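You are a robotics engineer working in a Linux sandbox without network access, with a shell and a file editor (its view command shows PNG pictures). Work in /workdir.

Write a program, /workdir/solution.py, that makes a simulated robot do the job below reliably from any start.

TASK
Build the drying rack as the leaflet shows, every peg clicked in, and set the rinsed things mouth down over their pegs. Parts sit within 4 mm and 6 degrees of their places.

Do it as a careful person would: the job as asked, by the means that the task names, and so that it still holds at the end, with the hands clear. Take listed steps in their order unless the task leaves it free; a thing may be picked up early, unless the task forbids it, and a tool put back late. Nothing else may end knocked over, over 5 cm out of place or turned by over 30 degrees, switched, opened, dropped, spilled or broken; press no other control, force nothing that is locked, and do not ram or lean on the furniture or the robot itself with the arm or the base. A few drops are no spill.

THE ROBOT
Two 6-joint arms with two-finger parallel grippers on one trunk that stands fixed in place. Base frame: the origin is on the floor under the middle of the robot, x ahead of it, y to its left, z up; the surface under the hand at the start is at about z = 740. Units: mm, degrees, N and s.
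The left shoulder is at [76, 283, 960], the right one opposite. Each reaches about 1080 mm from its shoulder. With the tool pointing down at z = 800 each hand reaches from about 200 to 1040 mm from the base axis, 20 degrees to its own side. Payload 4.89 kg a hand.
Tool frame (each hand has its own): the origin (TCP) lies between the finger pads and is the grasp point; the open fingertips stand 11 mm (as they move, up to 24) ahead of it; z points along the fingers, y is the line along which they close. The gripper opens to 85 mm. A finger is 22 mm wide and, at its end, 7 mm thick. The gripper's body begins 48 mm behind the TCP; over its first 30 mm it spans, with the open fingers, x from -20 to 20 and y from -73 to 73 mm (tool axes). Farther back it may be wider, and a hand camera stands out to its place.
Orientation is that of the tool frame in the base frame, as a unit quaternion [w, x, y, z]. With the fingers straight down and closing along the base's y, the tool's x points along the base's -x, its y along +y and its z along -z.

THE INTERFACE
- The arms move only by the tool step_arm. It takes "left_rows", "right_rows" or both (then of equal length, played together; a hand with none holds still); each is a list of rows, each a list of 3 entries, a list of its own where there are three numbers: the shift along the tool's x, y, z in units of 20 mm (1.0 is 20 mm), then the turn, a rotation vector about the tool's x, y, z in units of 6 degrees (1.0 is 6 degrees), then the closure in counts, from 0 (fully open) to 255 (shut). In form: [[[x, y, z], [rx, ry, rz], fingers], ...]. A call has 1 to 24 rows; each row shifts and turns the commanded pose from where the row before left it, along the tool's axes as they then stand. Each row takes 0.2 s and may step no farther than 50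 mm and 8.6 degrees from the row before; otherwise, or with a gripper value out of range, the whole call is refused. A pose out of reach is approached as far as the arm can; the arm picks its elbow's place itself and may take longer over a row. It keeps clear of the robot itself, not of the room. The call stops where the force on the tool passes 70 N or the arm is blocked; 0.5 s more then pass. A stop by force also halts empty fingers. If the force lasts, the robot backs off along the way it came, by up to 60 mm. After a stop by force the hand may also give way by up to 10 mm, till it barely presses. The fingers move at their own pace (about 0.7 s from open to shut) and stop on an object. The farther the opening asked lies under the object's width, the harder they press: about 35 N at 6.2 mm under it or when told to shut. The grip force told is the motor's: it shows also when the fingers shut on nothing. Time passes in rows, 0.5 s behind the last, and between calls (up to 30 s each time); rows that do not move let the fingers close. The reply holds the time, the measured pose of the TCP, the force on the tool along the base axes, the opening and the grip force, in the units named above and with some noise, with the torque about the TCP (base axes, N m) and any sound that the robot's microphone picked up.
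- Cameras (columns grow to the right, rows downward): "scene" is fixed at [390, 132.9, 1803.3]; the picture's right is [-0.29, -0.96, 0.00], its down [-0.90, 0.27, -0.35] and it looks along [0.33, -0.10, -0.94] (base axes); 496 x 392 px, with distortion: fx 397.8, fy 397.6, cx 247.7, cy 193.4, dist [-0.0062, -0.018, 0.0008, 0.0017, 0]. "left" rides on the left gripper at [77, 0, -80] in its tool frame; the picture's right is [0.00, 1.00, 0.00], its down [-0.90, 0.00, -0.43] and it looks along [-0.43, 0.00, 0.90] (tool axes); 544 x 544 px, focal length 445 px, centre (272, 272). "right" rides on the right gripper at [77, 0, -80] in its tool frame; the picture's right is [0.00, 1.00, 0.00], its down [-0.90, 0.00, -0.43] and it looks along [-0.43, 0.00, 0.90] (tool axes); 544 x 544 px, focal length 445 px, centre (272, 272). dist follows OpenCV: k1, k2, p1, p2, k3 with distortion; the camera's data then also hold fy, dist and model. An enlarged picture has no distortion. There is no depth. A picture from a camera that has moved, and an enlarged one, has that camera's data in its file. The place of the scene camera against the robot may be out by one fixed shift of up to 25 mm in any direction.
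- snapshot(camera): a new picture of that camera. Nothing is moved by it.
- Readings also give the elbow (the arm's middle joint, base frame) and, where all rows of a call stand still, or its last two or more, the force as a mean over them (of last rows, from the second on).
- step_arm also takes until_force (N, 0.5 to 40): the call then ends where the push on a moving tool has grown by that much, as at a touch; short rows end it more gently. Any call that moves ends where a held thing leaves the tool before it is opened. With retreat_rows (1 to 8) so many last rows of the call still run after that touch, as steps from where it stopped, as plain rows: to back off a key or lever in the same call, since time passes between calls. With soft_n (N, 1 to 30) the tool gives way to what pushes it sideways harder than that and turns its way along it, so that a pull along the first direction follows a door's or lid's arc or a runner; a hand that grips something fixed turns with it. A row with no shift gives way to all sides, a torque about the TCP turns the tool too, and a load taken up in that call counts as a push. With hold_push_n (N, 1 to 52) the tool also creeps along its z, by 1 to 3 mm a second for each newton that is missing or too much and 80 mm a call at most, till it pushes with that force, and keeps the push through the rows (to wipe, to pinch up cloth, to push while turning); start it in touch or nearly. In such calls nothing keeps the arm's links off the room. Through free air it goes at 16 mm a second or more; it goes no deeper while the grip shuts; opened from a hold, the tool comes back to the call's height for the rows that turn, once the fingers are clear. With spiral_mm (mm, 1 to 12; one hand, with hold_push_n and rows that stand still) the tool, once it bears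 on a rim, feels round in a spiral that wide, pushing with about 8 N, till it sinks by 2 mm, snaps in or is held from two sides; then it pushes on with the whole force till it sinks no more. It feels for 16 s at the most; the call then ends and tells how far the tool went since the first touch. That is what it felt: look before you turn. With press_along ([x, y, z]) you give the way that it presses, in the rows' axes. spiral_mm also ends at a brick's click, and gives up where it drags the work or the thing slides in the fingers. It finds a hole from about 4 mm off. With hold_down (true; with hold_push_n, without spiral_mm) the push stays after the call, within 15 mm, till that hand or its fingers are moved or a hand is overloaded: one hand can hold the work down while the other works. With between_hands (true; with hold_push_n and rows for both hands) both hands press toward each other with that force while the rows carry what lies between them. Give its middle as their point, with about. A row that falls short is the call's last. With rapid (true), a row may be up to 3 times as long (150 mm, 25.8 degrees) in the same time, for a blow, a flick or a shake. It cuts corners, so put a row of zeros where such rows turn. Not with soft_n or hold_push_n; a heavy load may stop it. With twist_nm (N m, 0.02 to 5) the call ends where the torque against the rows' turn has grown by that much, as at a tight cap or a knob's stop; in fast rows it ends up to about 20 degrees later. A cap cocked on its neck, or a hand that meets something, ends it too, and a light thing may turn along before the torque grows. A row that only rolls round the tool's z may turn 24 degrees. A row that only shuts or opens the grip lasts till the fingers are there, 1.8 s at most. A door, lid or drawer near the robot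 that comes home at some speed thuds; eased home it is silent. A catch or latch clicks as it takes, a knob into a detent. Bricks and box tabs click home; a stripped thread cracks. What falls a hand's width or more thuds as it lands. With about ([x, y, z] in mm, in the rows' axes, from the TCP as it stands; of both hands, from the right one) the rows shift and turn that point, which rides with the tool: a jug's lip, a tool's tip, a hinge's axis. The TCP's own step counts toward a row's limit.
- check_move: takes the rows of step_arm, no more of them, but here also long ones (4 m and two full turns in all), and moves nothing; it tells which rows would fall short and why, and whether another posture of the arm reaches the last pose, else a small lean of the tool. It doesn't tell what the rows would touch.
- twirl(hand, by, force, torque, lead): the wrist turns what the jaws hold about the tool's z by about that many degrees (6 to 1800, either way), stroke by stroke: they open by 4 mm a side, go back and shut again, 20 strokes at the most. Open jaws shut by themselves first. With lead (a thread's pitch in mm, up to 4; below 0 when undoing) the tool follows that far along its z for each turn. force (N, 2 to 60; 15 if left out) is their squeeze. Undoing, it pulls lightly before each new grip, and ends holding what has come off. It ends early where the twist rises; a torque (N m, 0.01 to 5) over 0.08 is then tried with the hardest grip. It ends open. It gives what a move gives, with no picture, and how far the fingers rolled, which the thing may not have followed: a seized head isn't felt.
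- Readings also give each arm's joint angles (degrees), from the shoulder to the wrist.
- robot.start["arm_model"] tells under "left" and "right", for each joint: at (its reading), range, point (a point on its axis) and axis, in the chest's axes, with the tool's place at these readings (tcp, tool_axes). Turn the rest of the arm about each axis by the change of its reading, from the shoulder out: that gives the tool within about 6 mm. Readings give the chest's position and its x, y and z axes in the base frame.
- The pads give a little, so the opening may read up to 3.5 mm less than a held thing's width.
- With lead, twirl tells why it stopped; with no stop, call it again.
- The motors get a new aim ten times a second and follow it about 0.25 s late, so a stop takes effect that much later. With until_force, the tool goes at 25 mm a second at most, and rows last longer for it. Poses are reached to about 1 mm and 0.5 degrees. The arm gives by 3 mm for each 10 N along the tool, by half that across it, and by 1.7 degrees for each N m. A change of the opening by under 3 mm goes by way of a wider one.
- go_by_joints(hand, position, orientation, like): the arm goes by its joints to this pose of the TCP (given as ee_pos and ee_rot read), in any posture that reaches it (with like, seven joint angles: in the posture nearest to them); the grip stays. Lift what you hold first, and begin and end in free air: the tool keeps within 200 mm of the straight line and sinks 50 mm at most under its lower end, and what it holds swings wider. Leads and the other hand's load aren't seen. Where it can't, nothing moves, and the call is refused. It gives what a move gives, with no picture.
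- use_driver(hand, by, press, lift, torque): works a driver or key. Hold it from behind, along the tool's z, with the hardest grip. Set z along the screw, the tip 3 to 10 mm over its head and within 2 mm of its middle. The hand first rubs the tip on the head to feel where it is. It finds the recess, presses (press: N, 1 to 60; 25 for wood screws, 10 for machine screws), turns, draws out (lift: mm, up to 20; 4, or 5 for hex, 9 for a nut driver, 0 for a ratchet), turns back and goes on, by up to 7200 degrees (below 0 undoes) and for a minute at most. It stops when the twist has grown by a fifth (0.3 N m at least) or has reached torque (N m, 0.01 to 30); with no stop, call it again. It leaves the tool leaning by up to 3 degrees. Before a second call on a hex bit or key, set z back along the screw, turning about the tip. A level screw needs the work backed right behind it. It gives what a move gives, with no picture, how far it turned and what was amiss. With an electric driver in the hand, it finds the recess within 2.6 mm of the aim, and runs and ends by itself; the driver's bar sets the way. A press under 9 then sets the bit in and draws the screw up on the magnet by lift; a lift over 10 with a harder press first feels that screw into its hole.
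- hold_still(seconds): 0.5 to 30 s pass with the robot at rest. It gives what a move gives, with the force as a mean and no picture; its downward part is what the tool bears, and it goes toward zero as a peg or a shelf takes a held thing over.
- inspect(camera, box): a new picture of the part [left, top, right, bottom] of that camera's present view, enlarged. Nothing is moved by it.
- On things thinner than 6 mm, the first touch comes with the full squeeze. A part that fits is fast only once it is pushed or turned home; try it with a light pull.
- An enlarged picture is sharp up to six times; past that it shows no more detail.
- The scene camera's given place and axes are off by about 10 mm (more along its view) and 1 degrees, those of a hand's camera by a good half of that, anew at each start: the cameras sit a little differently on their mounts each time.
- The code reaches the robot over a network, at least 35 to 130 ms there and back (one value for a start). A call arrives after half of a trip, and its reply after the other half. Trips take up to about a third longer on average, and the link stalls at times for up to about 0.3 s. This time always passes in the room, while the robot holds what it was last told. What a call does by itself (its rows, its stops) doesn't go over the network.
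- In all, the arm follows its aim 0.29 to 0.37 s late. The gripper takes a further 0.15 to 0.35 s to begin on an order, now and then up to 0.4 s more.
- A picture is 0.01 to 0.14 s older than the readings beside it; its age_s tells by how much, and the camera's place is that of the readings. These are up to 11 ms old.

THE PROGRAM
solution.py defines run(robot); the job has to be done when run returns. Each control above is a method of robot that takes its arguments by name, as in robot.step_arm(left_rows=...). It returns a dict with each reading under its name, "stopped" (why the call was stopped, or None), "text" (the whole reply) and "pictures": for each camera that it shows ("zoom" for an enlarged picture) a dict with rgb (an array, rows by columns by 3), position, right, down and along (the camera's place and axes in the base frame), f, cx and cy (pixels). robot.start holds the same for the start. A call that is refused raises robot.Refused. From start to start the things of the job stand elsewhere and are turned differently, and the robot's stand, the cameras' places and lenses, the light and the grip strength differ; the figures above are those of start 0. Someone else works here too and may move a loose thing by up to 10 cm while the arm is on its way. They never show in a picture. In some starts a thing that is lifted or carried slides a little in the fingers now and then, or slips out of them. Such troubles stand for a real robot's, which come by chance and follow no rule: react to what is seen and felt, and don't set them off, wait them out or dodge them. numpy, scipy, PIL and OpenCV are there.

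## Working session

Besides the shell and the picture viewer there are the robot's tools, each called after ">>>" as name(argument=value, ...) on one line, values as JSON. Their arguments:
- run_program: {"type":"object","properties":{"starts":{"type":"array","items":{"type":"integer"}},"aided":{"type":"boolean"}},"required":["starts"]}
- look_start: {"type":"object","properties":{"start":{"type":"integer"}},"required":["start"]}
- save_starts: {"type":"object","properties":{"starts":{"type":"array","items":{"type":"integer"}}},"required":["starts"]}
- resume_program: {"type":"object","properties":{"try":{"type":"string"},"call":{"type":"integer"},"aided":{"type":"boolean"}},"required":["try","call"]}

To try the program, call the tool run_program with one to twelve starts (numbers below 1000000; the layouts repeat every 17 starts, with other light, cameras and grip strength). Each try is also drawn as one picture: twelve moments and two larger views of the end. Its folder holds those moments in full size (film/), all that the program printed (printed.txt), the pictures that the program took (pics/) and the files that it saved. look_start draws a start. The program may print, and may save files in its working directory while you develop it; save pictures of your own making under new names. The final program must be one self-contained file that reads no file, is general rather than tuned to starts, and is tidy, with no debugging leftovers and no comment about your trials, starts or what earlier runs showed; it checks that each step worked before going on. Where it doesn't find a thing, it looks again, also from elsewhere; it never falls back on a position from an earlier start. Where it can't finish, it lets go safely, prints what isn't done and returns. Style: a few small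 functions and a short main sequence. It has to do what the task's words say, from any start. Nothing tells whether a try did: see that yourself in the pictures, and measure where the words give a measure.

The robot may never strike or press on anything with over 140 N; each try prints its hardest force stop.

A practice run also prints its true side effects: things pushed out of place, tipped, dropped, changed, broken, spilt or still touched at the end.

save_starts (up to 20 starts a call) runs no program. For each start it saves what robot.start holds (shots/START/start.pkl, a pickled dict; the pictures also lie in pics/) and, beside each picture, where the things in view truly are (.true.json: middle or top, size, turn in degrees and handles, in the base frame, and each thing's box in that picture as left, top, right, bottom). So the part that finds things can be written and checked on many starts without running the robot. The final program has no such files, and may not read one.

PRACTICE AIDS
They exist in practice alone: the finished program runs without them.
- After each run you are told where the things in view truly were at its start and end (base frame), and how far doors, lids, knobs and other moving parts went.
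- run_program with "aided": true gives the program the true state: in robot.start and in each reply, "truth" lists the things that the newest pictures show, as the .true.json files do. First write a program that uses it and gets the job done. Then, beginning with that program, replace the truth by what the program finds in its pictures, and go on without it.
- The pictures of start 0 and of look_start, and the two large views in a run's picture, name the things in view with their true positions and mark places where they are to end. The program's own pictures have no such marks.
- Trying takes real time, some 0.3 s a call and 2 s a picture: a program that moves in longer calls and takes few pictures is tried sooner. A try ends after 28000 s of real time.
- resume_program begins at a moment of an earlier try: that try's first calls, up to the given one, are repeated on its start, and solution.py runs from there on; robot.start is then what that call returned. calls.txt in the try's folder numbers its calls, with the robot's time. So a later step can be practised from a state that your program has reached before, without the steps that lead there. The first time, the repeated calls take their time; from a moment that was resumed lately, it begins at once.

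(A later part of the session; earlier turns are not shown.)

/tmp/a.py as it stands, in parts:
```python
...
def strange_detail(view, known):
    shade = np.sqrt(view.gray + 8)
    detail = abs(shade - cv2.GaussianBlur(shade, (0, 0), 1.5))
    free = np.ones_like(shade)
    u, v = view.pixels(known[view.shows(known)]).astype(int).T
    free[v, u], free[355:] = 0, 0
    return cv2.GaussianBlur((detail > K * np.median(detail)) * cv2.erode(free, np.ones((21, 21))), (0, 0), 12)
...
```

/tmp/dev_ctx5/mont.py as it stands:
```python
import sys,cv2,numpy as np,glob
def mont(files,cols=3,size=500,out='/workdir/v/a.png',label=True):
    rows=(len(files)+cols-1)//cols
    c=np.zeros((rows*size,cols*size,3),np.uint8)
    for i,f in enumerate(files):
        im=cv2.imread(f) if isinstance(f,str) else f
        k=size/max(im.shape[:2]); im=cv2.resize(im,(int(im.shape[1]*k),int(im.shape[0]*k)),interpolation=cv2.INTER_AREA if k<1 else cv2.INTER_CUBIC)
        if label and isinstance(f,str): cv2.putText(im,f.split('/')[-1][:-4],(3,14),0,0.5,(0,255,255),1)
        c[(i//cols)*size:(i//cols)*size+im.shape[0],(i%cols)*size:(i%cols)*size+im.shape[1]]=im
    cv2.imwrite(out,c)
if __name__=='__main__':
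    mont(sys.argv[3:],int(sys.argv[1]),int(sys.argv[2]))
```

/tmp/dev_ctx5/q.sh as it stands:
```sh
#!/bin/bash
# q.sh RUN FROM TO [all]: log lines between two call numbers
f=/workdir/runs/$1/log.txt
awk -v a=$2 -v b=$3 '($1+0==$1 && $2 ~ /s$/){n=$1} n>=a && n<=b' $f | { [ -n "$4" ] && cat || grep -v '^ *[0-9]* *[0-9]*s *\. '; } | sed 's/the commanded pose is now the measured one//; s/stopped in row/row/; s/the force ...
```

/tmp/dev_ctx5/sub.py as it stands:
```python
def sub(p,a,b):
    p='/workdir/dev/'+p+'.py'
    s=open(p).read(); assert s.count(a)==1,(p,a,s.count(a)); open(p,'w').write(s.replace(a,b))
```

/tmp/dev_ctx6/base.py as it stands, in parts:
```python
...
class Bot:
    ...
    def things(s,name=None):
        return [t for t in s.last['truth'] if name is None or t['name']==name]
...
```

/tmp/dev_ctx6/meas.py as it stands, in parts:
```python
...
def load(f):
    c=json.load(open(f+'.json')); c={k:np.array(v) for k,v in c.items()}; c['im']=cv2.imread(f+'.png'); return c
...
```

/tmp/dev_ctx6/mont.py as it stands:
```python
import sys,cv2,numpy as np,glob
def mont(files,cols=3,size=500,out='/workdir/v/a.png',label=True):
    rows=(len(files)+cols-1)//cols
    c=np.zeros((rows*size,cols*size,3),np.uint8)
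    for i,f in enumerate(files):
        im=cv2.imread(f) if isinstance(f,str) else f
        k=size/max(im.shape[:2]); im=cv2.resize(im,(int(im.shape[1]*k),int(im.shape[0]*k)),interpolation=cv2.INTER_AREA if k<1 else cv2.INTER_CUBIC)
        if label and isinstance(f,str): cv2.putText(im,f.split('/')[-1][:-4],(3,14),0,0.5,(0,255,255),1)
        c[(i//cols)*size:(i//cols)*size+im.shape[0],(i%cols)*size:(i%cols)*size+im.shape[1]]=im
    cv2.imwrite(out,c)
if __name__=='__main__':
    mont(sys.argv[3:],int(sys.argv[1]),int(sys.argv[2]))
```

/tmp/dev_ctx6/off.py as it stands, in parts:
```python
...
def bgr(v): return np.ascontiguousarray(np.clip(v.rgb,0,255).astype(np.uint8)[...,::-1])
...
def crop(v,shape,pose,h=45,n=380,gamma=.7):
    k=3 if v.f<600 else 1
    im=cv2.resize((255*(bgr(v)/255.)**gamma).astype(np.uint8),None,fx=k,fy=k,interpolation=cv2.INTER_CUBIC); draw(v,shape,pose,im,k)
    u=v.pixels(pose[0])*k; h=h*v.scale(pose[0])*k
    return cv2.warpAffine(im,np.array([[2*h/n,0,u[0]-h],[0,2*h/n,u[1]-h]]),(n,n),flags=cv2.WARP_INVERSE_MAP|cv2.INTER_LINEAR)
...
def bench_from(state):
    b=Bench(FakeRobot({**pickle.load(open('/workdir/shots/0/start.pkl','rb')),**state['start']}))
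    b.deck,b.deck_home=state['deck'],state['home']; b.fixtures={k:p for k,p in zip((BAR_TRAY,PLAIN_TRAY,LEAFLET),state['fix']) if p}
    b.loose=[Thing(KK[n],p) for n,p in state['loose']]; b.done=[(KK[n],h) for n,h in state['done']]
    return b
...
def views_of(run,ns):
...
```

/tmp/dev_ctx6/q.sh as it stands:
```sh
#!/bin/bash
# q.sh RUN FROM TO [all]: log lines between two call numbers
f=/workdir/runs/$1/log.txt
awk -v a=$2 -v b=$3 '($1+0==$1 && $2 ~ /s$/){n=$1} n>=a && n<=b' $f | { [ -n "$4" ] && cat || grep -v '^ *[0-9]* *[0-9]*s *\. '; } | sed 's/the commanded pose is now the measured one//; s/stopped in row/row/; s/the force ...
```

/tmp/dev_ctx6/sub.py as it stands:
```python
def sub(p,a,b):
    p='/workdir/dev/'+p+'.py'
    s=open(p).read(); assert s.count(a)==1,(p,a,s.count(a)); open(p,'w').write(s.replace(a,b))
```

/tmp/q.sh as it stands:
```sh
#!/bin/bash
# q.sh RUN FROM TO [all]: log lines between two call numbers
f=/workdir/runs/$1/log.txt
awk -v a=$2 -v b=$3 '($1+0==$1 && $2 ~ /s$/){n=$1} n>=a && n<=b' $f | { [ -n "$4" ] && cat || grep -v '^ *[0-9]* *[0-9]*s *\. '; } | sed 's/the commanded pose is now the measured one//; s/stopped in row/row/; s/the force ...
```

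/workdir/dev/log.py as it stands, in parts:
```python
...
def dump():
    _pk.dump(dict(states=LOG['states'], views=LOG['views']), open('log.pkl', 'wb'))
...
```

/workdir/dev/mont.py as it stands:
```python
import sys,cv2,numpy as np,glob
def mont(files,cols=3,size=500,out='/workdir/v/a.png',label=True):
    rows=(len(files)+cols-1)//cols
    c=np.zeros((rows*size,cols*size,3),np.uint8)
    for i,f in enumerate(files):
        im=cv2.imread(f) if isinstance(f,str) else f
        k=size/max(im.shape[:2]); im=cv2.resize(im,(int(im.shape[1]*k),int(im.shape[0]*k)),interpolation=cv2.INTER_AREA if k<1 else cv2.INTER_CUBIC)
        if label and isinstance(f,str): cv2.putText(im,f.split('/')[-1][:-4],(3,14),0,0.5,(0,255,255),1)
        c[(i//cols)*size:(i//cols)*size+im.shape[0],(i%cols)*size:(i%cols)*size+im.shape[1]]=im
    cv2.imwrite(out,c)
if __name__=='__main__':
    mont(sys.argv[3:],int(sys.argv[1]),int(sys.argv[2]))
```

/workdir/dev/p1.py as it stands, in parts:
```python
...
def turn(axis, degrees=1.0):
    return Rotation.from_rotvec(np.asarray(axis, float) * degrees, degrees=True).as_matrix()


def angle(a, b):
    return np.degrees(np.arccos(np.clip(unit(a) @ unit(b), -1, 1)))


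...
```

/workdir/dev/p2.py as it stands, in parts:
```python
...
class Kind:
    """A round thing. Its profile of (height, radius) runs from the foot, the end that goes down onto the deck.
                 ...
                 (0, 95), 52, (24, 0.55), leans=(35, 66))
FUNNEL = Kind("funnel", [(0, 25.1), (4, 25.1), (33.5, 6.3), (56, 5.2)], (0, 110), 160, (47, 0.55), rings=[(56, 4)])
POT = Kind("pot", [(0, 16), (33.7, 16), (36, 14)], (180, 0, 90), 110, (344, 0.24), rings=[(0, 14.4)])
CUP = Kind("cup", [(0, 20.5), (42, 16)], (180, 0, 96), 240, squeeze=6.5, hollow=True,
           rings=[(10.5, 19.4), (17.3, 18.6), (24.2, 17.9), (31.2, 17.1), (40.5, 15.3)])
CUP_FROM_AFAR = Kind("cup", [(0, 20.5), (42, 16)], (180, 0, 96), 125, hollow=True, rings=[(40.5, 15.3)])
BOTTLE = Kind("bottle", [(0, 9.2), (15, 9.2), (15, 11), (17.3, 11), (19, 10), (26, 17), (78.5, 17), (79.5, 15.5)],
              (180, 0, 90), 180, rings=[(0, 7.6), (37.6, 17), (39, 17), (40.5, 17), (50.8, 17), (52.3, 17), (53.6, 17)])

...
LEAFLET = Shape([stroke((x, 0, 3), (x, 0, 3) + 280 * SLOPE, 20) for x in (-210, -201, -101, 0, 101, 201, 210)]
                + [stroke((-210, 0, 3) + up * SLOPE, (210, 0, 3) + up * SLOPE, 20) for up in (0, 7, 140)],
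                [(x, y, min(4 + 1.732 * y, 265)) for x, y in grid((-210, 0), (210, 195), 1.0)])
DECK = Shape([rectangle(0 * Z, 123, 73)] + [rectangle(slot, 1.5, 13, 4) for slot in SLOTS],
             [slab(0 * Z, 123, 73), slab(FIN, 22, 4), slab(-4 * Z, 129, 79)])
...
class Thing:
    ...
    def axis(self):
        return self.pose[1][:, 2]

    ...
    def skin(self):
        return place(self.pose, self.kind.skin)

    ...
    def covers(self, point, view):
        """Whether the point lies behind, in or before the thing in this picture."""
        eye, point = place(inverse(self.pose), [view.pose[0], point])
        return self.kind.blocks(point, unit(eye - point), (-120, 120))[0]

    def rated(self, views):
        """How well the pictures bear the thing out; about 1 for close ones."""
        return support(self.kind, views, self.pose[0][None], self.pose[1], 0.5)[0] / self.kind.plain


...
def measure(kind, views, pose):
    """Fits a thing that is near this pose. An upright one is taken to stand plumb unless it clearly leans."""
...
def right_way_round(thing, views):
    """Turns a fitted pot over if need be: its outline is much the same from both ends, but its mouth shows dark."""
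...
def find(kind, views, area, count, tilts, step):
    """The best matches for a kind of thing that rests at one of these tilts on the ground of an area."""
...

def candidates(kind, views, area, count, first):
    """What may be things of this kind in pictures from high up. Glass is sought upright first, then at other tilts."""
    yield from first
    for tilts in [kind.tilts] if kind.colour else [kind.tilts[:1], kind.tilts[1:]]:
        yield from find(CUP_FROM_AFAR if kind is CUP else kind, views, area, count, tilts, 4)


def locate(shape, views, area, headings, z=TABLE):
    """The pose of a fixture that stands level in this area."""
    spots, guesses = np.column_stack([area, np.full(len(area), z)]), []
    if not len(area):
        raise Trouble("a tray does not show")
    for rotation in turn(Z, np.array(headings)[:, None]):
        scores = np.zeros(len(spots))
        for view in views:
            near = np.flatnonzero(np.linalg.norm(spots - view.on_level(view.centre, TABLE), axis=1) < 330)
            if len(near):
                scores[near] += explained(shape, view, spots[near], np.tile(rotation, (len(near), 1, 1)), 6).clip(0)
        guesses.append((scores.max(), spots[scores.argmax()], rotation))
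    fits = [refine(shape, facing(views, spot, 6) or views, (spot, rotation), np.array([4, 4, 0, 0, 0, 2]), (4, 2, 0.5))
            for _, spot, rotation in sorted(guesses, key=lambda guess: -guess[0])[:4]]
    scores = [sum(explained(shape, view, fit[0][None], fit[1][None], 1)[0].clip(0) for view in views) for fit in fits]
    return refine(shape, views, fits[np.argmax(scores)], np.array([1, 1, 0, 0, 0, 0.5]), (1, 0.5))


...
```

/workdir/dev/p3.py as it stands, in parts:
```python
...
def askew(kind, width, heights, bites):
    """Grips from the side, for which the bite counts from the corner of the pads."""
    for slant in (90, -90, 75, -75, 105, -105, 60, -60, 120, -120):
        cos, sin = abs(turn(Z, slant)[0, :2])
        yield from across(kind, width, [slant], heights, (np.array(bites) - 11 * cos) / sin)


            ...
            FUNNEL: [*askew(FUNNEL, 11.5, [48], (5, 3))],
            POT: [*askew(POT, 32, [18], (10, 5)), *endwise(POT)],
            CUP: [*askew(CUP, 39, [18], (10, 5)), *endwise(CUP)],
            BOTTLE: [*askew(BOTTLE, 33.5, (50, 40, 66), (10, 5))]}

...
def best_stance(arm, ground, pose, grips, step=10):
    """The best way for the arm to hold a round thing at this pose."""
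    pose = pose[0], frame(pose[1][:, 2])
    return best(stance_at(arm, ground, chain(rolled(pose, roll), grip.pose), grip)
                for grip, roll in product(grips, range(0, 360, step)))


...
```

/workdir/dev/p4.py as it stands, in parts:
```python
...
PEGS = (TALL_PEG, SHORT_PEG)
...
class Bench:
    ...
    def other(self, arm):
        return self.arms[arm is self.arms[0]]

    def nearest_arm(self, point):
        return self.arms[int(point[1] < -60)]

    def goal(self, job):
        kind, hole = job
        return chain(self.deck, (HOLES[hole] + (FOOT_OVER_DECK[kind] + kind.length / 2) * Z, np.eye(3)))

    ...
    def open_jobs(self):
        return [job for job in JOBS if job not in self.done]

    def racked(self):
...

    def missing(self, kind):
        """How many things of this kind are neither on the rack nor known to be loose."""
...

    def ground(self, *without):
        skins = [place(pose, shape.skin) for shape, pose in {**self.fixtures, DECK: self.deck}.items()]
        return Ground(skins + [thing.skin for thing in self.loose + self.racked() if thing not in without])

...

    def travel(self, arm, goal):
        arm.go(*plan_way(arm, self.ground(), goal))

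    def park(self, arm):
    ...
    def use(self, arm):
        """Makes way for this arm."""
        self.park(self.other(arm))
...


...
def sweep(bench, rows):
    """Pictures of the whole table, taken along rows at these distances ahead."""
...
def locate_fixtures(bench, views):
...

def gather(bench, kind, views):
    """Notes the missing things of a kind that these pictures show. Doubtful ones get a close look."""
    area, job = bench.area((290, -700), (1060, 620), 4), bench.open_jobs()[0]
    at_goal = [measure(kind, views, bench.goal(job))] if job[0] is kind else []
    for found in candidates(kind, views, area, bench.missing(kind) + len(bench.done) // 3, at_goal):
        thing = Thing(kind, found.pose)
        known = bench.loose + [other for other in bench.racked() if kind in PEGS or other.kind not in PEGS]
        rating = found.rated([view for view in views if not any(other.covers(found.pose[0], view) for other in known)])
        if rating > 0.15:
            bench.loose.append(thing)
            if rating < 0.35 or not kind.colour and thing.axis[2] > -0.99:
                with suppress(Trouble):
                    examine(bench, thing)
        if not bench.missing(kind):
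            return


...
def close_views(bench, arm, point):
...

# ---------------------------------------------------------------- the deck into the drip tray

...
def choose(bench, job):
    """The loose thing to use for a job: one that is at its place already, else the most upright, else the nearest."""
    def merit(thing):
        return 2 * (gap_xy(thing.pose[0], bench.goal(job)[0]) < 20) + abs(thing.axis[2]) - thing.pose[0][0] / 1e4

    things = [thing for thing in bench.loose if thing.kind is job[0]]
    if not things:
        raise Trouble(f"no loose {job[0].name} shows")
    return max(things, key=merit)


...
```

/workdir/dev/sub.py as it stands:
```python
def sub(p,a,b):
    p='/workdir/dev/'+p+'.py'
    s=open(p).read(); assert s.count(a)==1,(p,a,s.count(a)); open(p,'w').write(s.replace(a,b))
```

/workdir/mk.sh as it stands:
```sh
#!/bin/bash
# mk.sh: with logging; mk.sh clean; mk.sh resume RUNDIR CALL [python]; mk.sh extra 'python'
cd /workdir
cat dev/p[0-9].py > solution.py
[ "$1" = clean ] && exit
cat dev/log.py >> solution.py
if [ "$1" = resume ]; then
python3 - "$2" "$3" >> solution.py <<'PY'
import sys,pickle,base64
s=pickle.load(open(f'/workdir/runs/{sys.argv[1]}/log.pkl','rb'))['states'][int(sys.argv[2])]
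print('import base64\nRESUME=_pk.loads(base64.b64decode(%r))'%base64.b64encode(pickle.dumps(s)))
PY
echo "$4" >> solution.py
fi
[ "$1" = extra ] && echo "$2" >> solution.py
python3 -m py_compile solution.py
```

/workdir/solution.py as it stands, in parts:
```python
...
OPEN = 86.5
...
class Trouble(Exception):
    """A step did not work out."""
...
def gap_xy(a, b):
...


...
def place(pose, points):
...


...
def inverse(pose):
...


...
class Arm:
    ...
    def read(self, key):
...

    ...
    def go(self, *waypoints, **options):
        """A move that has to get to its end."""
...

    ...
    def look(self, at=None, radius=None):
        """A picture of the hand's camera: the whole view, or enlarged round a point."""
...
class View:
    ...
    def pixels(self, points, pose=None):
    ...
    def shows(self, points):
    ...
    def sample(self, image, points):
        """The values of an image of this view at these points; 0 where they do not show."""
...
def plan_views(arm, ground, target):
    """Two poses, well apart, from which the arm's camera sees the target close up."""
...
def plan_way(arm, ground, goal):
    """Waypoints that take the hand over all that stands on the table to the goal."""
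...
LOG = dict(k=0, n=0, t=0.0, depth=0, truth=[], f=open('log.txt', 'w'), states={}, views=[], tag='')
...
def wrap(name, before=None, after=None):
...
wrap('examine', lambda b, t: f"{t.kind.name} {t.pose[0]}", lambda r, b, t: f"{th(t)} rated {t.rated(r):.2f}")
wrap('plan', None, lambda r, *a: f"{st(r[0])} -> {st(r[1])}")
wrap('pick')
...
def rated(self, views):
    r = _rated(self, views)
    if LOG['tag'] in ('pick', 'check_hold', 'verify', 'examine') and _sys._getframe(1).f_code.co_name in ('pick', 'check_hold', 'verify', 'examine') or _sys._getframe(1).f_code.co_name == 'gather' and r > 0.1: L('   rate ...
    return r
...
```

```bash
cd /workdir; cat > /tmp/e.py <<'E'
exec(open('dev/sub.py').read())
s=open('dev/p2.py').read(); a=s.index('def candidates('); b=s.index('def locate(')
open('dev/p2.py','w').write(s[:a]+'''def strange_detail(view, known):
    """For each pixel above the fingers, how much fine detail there is round it that no known point accounts for."""
    shade = np.sqrt(view.gray + 8)
    detail, free = abs(shade - cv2.GaussianBlur(shade, (0, 0), 1.5)), np.ones_like(shade)
    u, v = view.pixels(known[view.shows(known)]).astype(int).T
    free[v, u], free[355:] = 0, 0
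    return cv2.GaussianBlur((detail > 8 * np.median(detail)) * cv2.erode(free, np.ones((21, 21))), (0, 0), 12)


def strange_spots(views, area, known):
    """The few places in the area where two pictures show the most of something that is not known."""
    spots, found = area + 18 * Z, []
    scores = np.sort([view.sample(strange_detail(view, known), spots) for view in views], axis=0)[-2]
    while len(found) < 5 and scores.max() > 0.2:
        found.append(spots[scores.argmax()])
        scores[np.linalg.norm(spots - found[-1], axis=1) < 70] = 0
    return found


'''+s[b:])
sub('p2','''(0, 110), 160, (47, 0.55), rings=[(56, 4)])''','''(0, 110), 160, (47, 0.55),
              leans=(35, 75, 145), rings=[(56, 4)])''')
sub('p2','''110, (344, 0.24), rings=[(0, 14.4)])''','''110, (344, 0.24),
           leans=(55, 125), rings=[(0, 14.4)])''')
sub('p2','''(180, 0, 96), 240, squeeze=6.5''','''(180, 0, 96), 240, leans=(60, 130), squeeze=6.5''')
sub('p2','''CUP_FROM_AFAR = Kind("cup", [(0, 20.5), (42, 16)], (180, 0, 96), 125''','''CUP_FROM_AFAR = Kind("cup", [(0, 20.5), (42, 16)], (180,), 125''')
sub('p2','''              (180, 0, 90), 180, rings=[(0, 7.6),''','''              (180, 0, 90), 180, leans=(62, 118),
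              rings=[(0, 7.6),''')

sub('p4','''    def ground(self, *without):''','''    def lacking(self):
        return [kind for kind in (*PEGS, FUNNEL, POT, BOTTLE, CUP) if self.missing(kind)]

    def on_rack(self, thing):
        return np.all(abs(place(inverse(self.deck), thing.pose[0])[:2]) < (135, 85))

    def known_points(self):
        """Points on the rims of the trays and all over the leaflet, the deck and the things."""
        rims = [place(pose, shape.edges[:3].T) for shape, pose in self.fixtures.items()]
        faces = [place(self.fixtures[LEAFLET], LEAFLET.skin), place(self.deck, DECK.skin)]
        return np.vstack(rims + [skin[::7] for skin in faces + [thing.skin for thing in self.loose + self.racked()]])

    def ground(self, *without):''')
sub('p4','''    def travel(self, arm, goal):
        arm.go(*plan_way(arm, self.ground(), goal))
''','''    def travel(self, arm, goal):
        arm.go(*plan_way(arm, self.ground(), goal), stride=25 if arm.held else 45)
''')
s=open('dev/p4.py').read(); a=s.index('def gather('); b=s.index('# ---------------------------------------------------------------- the deck into')
open('dev/p4.py','w').write(s[:a]+'''def close_views(bench, arm, point, radius=60):
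    views = []
    for pose in plan_views(bench.use(arm), bench.ground(), point):
        arm.gap = OPEN
        bench.travel(arm, pose)
        views.append(arm.look(point, radius))
    return views


def identify(bench, kind, views, point, reach, *without):
    """A thing of this kind, other than the known ones, that close pictures show within reach of the point, or None."""
    twins = [other.pose[0] for other in bench.loose + bench.racked() if other.kind is kind and other not in without]
    for found in find(kind, views, bench.area(point - reach, point + reach, 3), reach // 12, kind.tilts, 3):
        if found.rated(views) > 0.55 and all(np.linalg.norm(found.pose[0] - twin) > 10 for twin in twins):
            return right_way_round(found, views)
    return None


def examine(bench, thing):
    """Measures a loose thing from close up and returns the pictures. A thing that is not there is struck off."""
    views = close_views(bench, bench.nearest_arm(thing.pose[0]), thing.pose[0])
    found = identify(bench, thing.kind, views, thing.pose[0], 18, thing)
    if not found:
        bench.loose.remove(thing)
        raise Trouble(f"the {thing.kind.name} is not where it was seen")
    thing.pose = found.pose
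    return views


def gather(bench, kind, views, area):
    """Notes the missing things of a kind that pictures from high up show; of glass, only those that stand."""
    job, count = bench.open_jobs()[0], bench.missing(kind) + len(bench.done) // 3
    at_goal = [measure(kind, views, bench.goal(job))] if job[0] is kind else []
    tilts = kind.tilts if kind.colour else kind.tilts[:1]
    for found in at_goal + find(CUP_FROM_AFAR if kind is CUP else kind, views, area, count, tilts, 4):
        thing = Thing(kind, found.pose)
        known = bench.loose + [other for other in bench.racked() if kind in PEGS or other.kind not in PEGS]
        rating = found.rated([view for view in views if not any(other.covers(found.pose[0], view) for other in known)])
        if rating > 0.15 and bench.missing(kind):
            bench.loose.append(thing)
            if rating < 0.35 or not kind.colour and thing.axis[2] > -0.99:
                with suppress(Trouble):
                    examine(bench, thing)


def rummage(bench, point):
    """Looks closely round a point for whatever is missing."""
    views = close_views(bench, bench.nearest_arm(point), point, 85)
    for kind in bench.lacking():
        if found := identify(bench, kind, views, point, 42):
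            bench.loose.append(found)


def search(bench, views):
    """Seeks the missing things in these pictures, then from close up wherever something strange shows, and on the rack."""
    area = bench.area((250, -700), (1060, 620), 4)
    for kind in bench.lacking():
        gather(bench, kind, views, area)
    over_rack = place(bench.deck, [*product((-82, 0, 82), (-36, 36), [20])])
    for point in [*strange_spots(views, area, bench.known_points()), *over_rack]:
        if bench.lacking():
            with suppress(Trouble):
                rummage(bench, point)


def survey(bench):
    """Looks the table over and notes where everything is. What does not show is sought again from other places."""
    views = sweep(bench, (400, 570, 740))
    locate_fixtures(bench, views)
    bench.loose = []
    search(bench, views)
    if bench.lacking():
        search(bench, sweep(bench, (330, 490, 660, 820)))


'''+s[b:])
sub('p4','''    """The loose thing to use for a job: one that is at its place already, else the most upright, else the nearest."""
    def merit(thing):
        return 2 * (gap_xy(thing.pose[0], bench.goal(job)[0]) < 20) + abs(thing.axis[2]) - thing.pose[0][0] / 1e4
''','''    """The loose thing to use for a job: one at its place already, else one astray on the rack, else the most upright."""
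    def merit(thing):
        at_goal = gap_xy(thing.pose[0], bench.goal(job)[0]) < 20
        return at_goal, bench.on_rack(thing), abs(thing.axis[2]) - thing.pose[0][0] / 1e4
''')
sub('log',"wrap('plan', None","wrap('rummage', lambda b, p: p, lambda r, b, p: [k.name for k in b.lacking()])\nwrap('plan', None")
sub('log',"if LOG['tag'] in ('pick', 'check_hold', 'verify', 'examine') and _sys._getframe(1).f_code.co_name in ('pick', 'check_hold', 'verify', 'examine')","if _sys._getframe(1).f_code.co_name in ('pick', 'check_hold', 'verify', 'identify') and (r > 0.25 or LOG['tag'] not in ('examine', 'rummage'))")
E
python3 /tmp/e.py; ./mk.sh clean;  awk 'length($0)>120 {print NR ": " $0}' solution.py; python3 -c "import solution"; python3 - <<'E'
import pickle
S=pickle.load(open('/workdir/runs/029_start68/log.pkl','rb'))['states']; print(sorted(S))
E
sed -n 778,786p runs/029_start68/calls.txt | cut -c1-150
```

```text
1144:     """Seeks the missing things in these pictures, then from close up wherever something strange shows, and on the rack."""
1416:     """The loose thing to use for a job: one at its place already, else one astray on the rack, else the most upright."""
[0, 54, 103, 200, 228, 262, 498, 525, 551, 641, 693, 748]
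778 1404.5 s step_arm
779 1405.8 s step_arm
780 1407.1 s step_arm
781 1408.4 s step_arm
782 1409.5 s step_arm
783 1410.8 s step_arm
784 1415.7 s step_arm
785 1419.8 s step_arm
786 1419.9 s snapshot
```

```bash
cd /workdir; cat > /tmp/e.py <<'E'
exec(open('dev/sub.py').read())
sub('p4','''Seeks the missing things in these pictures, then from close up wherever something strange shows, and on the rack.''','''Seeks the missing things in these pictures, then from close up where something strange shows and on the rack.''')
sub('p4','''The loose thing to use for a job: one at its place already, else one astray on the rack, else the most upright.''','''The loose thing for a job: one at its place already, else one astray on the rack, else the most upright.''')
E
python3 /tmp/e.py; ./mk.sh resume 029_start68 748
```

```text
(no output)
```

>>> resume_program(try="029_start68", call=784, aided=true)

```text
start 68: the program ran to its end; ended at 2208 s after 354 calls; force stops 0; side effects: none; picture: runs/030_start68/film.png
truly, at the start (base frame, mm): drip tray middle [665.0, -38.0, 748.0], turned -90.0 degrees; peg deck middle [615.0, 349.0, 765.0], turned -58.0 degrees; rinsed bottle middle [445.0, -407.0, 780.0], turned -134.0 degrees; rinsed bottle middle [878.0, -382.0, 780.0], turned -49.0 degrees; rinsed bottle middle [483.0, -270.0, 780.0], turned 140.0 degrees; rinsed bottle middle [798.0, -321.0, 784.0], turned 43.0 degrees; measuring cup middle [495.0, 12.0, 761.0], turned -170.0 degrees; yellow funnel middle [696.0, -399.0, 772.0], turned 33.0 degrees; lens pot middle [694.0, -283.0, 762.0], turned -43.0 degrees; tall peg middle [841.0, 439.0, 771.0], turned 168.0 degrees; tall peg middle [684.0, 143.0, 775.0], turned -65.0 degrees; tall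 peg middle [646.0, 116.0, 771.0], turned -172.0 degrees; tall peg middle [773.0, -146.0, 771.0], turned 44.0 degrees; short peg middle [850.0, 300.0, 756.0], turned -59.0 degrees; short peg middle [890.0, 357.0, 756.0], turned 41.0 degrees; short peg middle [817.0, 381.0, 768.0], turned 80.0 degrees
truly, at the end (base frame, mm): drip tray middle [665.0, -38.0, 748.0], turned -90.0 degrees; peg deck middle [665.0, -39.0, 763.0], turned -90.0 degrees; rinsed bottle middle [708.0, 50.0, 804.0], turned 4.0 degrees; rinsed bottle middle [878.0, -382.0, 780.0], turned -49.0 degrees; rinsed bottle middle [709.0, -9.0, 804.0], turned 80.0 degrees; rinsed bottle middle [688.0, -62.0, 792.0], turned 79.0 degrees; measuring cup middle [495.0, 12.0, 761.0], turned -170.0 degrees; yellow funnel middle [696.0, -399.0, 772.0], turned 33.0 degrees; lens pot middle [694.0, -283.0, 762.0], turned -43.0 degrees; tall peg middle [710.0, -70.0, 783.0], turned 130.0 degrees; tall peg middle [709.0, 51.0, 783.0], turned -75.0 degrees; tall peg middle [709.0, -130.0, 783.0], turned -122.0 degrees; tall peg middle [709.0, -9.0, 783.0], turned 54.0 degrees; short peg middle [625.0, -39.0, 768.0], turned -88.0 degrees; short peg middle [625.0, -119.0, 768.0], turned 8.0 degrees; short peg middle [625.0, 41.0, 768.0], turned 50.0 degrees
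Trouble: the bottle is not where it was seen.
Trouble: there is no room to grip the bottle.
Trouble: there is no room to grip the bottle.
Trouble: there is no room to grip the bottle.
Trouble: there is no room to grip the bottle.
Gave up: there is no room to grip the bottle. Not done: bottle, bottle, cup, funnel, pot.
```

```bash
cd /workdir; W=170 dev/q.sh 030_start68 0 900 | grep -v "^        fix" | head -70; cat > /tmp/a.py <<'E'
exec(open('/workdir/dev/off.py').read())
d=pickle.load(open('/workdir/runs/030_start68/log.pkl','rb'))
ns=[v['n'] for v in d['views'] if v['tag']=='examine'][2:4]
V=views_of('030_start68',ns)
cv2.imwrite('v/a.png',np.hstack([bgr(v) for v in V]))
E
python3 /tmp/a.py
```

```text
 748     0s persist seat_deck ()
 748     0s persist survey ()
 748     0s persist install ('tall peg', 0)
 748     0s persist install ('tall peg', 1)
 748     0s persist install ('tall peg', 2)
 748     0s persist install ('tall peg', 3)
 748     0s persist install ('short peg', 4)
 748     0s persist install ('short peg', 5)
 748     0s persist install ('short peg', 6)
 748     0s persist install ('bottle', 0)
 748     0s persist install ('bottle', 1)
 748     0s persist install ('bottle', 2)
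 748     0s  examine bottle [ 797.2 -320.6  784.3]
 752  1424s   !! examine the bottle is not where it was seen
 752  1424s  free_hands 
 753  1430s  survey 
 802  1484s      rated 0.68 funnel [ 695.  -398.   773.3] tilt 0 err [-1.   1.   1.3] ttilt 0
 802  1484s      rated 0.68 pot [ 692.2 -283.4  766. ] tilt 180 err [-1.8 -0.4  4. ] ttilt 0
 802  1484s      rated 0.67 bottle [ 877.6 -381.9  780. ] tilt 180 err [-0.4  0.1 -0. ] ttilt 0
 802  1484s      rated 0.19 bottle [591.   86.  787.5] tilt 167 err [-117.    36.   -16.5] ttilt 180
 802  1484s   examine bottle [591.   86.  787.5]
 807  1526s    !! examine the bottle is not where it was seen
 807  1526s      rated 0.88 cup [494.3  11.3 761.1] tilt 180 no truth
 807  1526s   rummage [ 554. -700.  758.]
 812  1545s    = ['bottle'] cpu 3.6
 812  1545s   rummage [714. 604. 758.]
 817  1559s    = ['bottle'] cpu 3.2
 817  1559s   rummage [ 414. -636.  758.]
 822  1573s    = ['bottle'] cpu 2.8
 822  1573s   rummage [ 738. -636.  758.]
 826  1583s    = ['bottle'] cpu 3.1
 826  1583s   rummage [ 538. -628.  758.]
 830  1593s    = ['bottle'] cpu 3.2
 830  1593s   rummage [628.4  42.5 780. ]
 835  1608s    = ['bottle'] cpu 3.1
 835  1608s   rummage [700.4  42.4 780. ]
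 839  1619s       rated 1.17 bottle [707.4  49.2 803.8] tilt 0 err [-0.6 -0.8 -0.2] ttilt 180
 839  1619s       rated 0.58 bottle [708.4  48.4 802.8] tilt 175 err [ 0.4 -1.6 -1.2] ttilt 180
 839  1619s    = ['bottle'] cpu 3.7
 839  1619s   rummage [628.4 -39.5 780. ]
 843  1630s       rated 0.36 bottle [660.6 -36.7 770.5] tilt 98 err [-27.4  25.3 -21.5] ttilt 62
 843  1630s       rated 0.28 bottle [660.6 -37.5 782.7] tilt 88 err [-27.4  24.5  -9.3] ttilt 62
 843  1630s    = ['bottle'] cpu 3.1
 843  1630s   rummage [700.4 -39.6 780. ]
 847  1642s       rated 0.98 bottle [688.  -63.  792.1] tilt 118 err [-0.  -1.   0.1] ttilt 62
 847  1642s    = [] cpu 4.3
 847  1642s   = deck [664.4 -39.6 760. ] yaw -90.0 tilt 0.0 | true [665.0, -39.0, 763.0] -90.0 0
        funnel [ 695.  -398.   773.3] tilt 0
        pot [ 692.2 -283.4  766. ] tilt 180
        bottle [ 877.6 -381.9  780. ] tilt 180
        cup [494.3  11.3 761.1] tilt 180
        bottle [688.  -63.  792.1] tilt 118
 847  1642s  examine bottle [688.  -63.  792.1]
 853  1662s      rated 1.05 bottle [687.6 -62.2 792.2] tilt 117 err [-0.4 -0.2  0.2] ttilt 62
 853  1662s   = bottle [687.6 -62.2 792.2] tilt 117 err [-0.4 -0.2  0.2] ttilt 62 rated 1.05 cpu 2.1
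 853  1662s  plan 
 853  1662s   !! plan there is no room to grip the bottle
 853  1662s  free_hands 
 854  1672s  survey 
```

View /workdir/v/a.png

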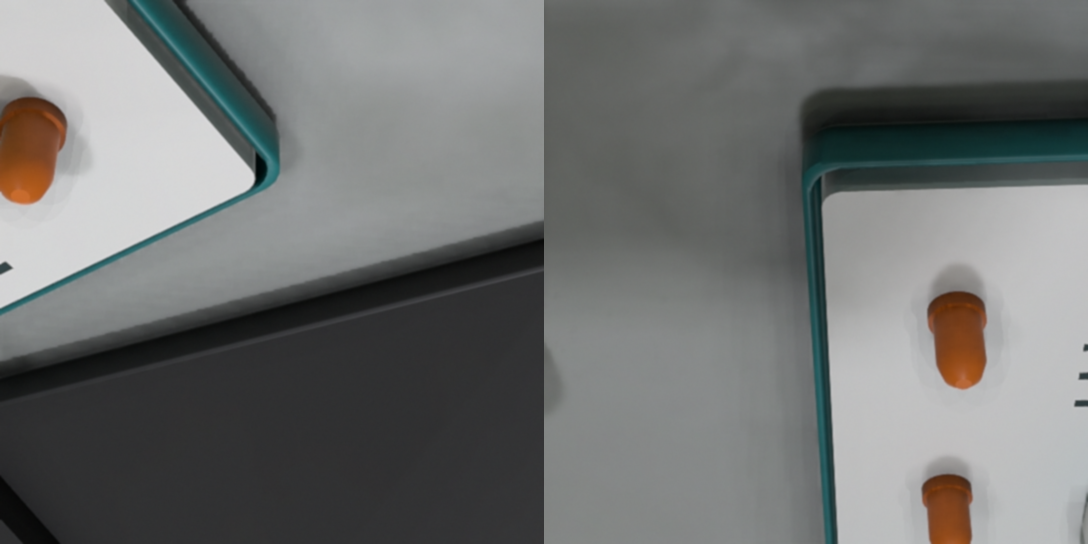

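```bash
cd /workdir; cat > /tmp/a.py <<'E'
exec(open('/workdir/dev/off.py').read())
import time
d=pickle.load(open('/workdir/runs/030_start68/log.pkl','rb')); b=bench_from(d['states'][748]); b.deck=(np.array([664.4,-39.6,760]),turn(Z,-90))
ns=[v['n'] for v in d['views'] if v['tag']=='examine' and 847<v['n']<=853]
V=views_of('030_start68',ns); b.loose=[t for t in b.loose if t.kind is not BOTTLE]
t=identify(b,BOTTLE,V,np.array([688,-62,792.]),18); print(t.pose[0],t.axis); pickle.dump((t.pose),open('/tmp/propped.pkl','wb'))
cv2.imwrite('v/a.png',np.hstack([crop(v,BOTTLE,t.pose,60,500) for v in V]))
g=b.ground()
for name,grips in dict(neck=[*askew(BOTTLE,18.4,[7,2],(5,3))],body=[*askew(BOTTLE,33.5,(30,35,45,58,74),(10,5,2))]).items():
    for arm in b.arms:
        s=best_stance(arm,g,t.pose,grips,5); print(name,arm.name,s.worth,s.pose and (s.pose[0],angle(s.pose[1][:,2],-Z)),s.gap,s.grip and s.grip.cost)
E
time python3 /tmp/a.py
```

```text
[687.64 -62.19 792.24] [ 0.35  0.81 -0.46]
neck left 7.515304532086799 (array([677.86, -84.86, 826.54]), np.float64(27.526038748860145)) 36.4 1.0
neck right 9.328429984828517 (array([677.86, -84.86, 826.54]), np.float64(27.526038748860145)) 36.4 1.0
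body left -17.239212718031627 (array([667.21, -67.54, 817.79]), np.float64(39.27393540987992)) 51.5 15.5
body right -16.706252598018448 (array([667.21, -67.54, 817.79]), np.float64(39.27393540987991)) 51.5 15.5
real	0m13.367s
user	0m12.900s
sys	0m0.777s
```

View /workdir/v/a.png

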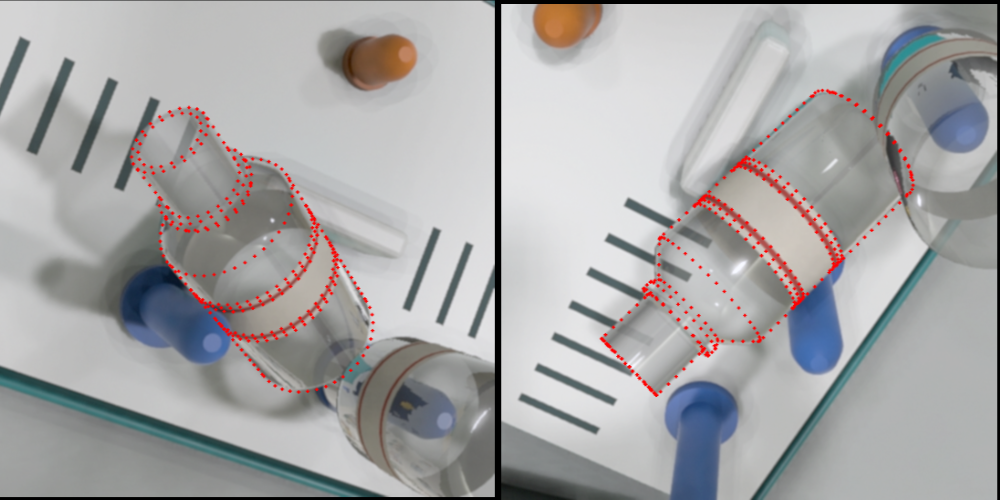

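```bash
cd /workdir; cat > /tmp/e.py <<'E'
exec(open('dev/sub.py').read())
sub('p3','''BOTTLE: [*askew(BOTTLE, 33.5, (50, 40, 66), (10, 5))]}''','''BOTTLE: [*askew(BOTTLE, 33.5, (50, 40, 66), (10, 5)), *askew(BOTTLE, 18.4, [3], (5, 3))]}''')
sub('p3','''POT: [*askew(POT, 32, [18], (10, 5))''','''POT: [*askew(POT, 32, (18, 8, 28), (10, 5))''')
sub('p2','''    """The few places in the area where two pictures show the most of something that is not known."""
    spots, found = area + 18 * Z, []
    scores = np.sort([view.sample(strange_detail(view, known), spots) for view in views], axis=0)[-2]
    while len(found) < 5 and scores.max() > 0.2:
        found.append(spots[scores.argmax()])
        scores[np.linalg.norm(spots - found[-1], axis=1) < 70] = 0
    return found
''','''    """The few places in the area where two pictures show the most of something unknown, each with how much."""
    spots = area + 18 * Z
    scores = np.sort([view.sample(strange_detail(view, known), spots) for view in views], axis=0)[-2]
    for _ in range(5):
        spot = spots[scores.argmax()]
        yield scores.max(), spot
        scores[np.linalg.norm(spots - spot, axis=1) < 70] = 0
''')
sub('p4','''    over_rack = place(bench.deck, [*product((-82, 0, 82), (-36, 36), [20])])
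    for point in [*strange_spots(views, area, bench.known_points()), *over_rack]:
        if bench.lacking():
''','''    on_rack = [(0.4, place(bench.deck, spot)) for spot in product((-82, 0, 82), (-36, 36), [20])]
    for _, point in sorted([*strange_spots(views, area, bench.known_points()), *on_rack], key=lambda hint: -hint[0]):
        if bench.lacking():
''')
E
python3 /tmp/e.py; ./mk.sh resume 029_start68 748 "ONLY=[9,10]"
```

```text
(no output)
```

>>> resume_program(try="029_start68", call=784, aided=true)

```text
start 68: the program ran to its end; ended at 1850 s after 212 calls; force stops 0; side effects: none; picture: runs/031_start68/film.png
truly, at the start (base frame, mm): drip tray middle [665.0, -38.0, 748.0], turned -90.0 degrees; peg deck middle [615.0, 349.0, 765.0], turned -58.0 degrees; rinsed bottle middle [445.0, -407.0, 780.0], turned -134.0 degrees; rinsed bottle middle [878.0, -382.0, 780.0], turned -49.0 degrees; rinsed bottle middle [483.0, -270.0, 780.0], turned 140.0 degrees; rinsed bottle middle [798.0, -321.0, 784.0], turned 43.0 degrees; measuring cup middle [495.0, 12.0, 761.0], turned -170.0 degrees; yellow funnel middle [696.0, -399.0, 772.0], turned 33.0 degrees; lens pot middle [694.0, -283.0, 762.0], turned -43.0 degrees; tall peg middle [841.0, 439.0, 771.0], turned 168.0 degrees; tall peg middle [684.0, 143.0, 775.0], turned -65.0 degrees; tall peg middle [646.0, 116.0, 771.0], turned -172.0 degrees; tall peg middle [773.0, -146.0, 771.0], turned 44.0 degrees; short peg middle [850.0, 300.0, 756.0], turned -59.0 degrees; short peg middle [890.0, 357.0, 756.0], turned 41.0 degrees; short peg middle [817.0, 381.0, 768.0], turned 80.0 degrees
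truly, at the end (base frame, mm): drip tray middle [665.0, -38.0, 748.0], turned -90.0 degrees; peg deck middle [665.0, -40.0, 763.0], turned -90.0 degrees; rinsed bottle middle [708.0, 50.0, 804.0], turned 4.0 degrees; rinsed bottle middle [708.0, -70.0, 804.0], turned -101.0 degrees; rinsed bottle middle [709.0, -10.0, 804.0], turned 82.0 degrees; rinsed bottle middle [708.0, -130.0, 804.0], turned 39.0 degrees; measuring cup middle [495.0, 12.0, 761.0], turned -170.0 degrees; yellow funnel middle [696.0, -399.0, 772.0], turned 33.0 degrees; lens pot middle [694.0, -283.0, 762.0], turned -43.0 degrees; tall peg middle [709.0, -70.0, 783.0], turned 130.0 degrees; tall peg middle [709.0, 50.0, 783.0], turned -75.0 degrees; tall peg middle [709.0, -129.0, 783.0], turned -122.0 degrees; tall peg middle [709.0, -10.0, 783.0], turned 54.0 degrees; short peg middle [625.0, -40.0, 768.0], turned -88.0 degrees; short peg middle [625.0, -119.0, 768.0], turned 8.0 degrees; short peg middle [625.0, 41.0, 768.0], turned 50.0 degrees
Trouble: the bottle is not where it was seen.
```

```bash
cd /workdir; ls; cat mk.sh; wc -l dev/p*.py; ls runs | tail -20
```

```text
__pycache__
dev
mk.sh
pics
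runs
shots
solution.py
start0
v
#!/bin/bash
# mk.sh: with logging; mk.sh clean; mk.sh resume RUNDIR CALL [python]; mk.sh extra 'python'
cd /workdir
cat dev/p[0-9].py > solution.py
[ "$1" = clean ] && exit
cat dev/log.py >> solution.py
if [ "$1" = resume ]; then
python3 - "$2" "$3" >> solution.py <<'PY'
import sys,pickle,base64
s=pickle.load(open(f'/workdir/runs/{sys.argv[1]}/log.pkl','rb'))['states'][int(sys.argv[2])]
print('import base64\nRESUME=_pk.loads(base64.b64decode(%r))'%base64.b64encode(pickle.dumps(s)))
PY
echo "$4" >> solution.py
fi
[ "$1" = extra ] && echo "$2" >> solution.py
python3 -m py_compile solution.py
  362 dev/p1.py
  355 dev/p2.py
  260 dev/p3.py
  519 dev/p4.py
 1496 total
027_start56
027_start58
027_start59
027_start61
027_start63
028_start54
028_start55
028_start57
028_start60
028_start62
028_start64
028_start65
029_start66
029_start67
029_start68
029_start69
029_start70
029_start71
030_start68
031_start68
```

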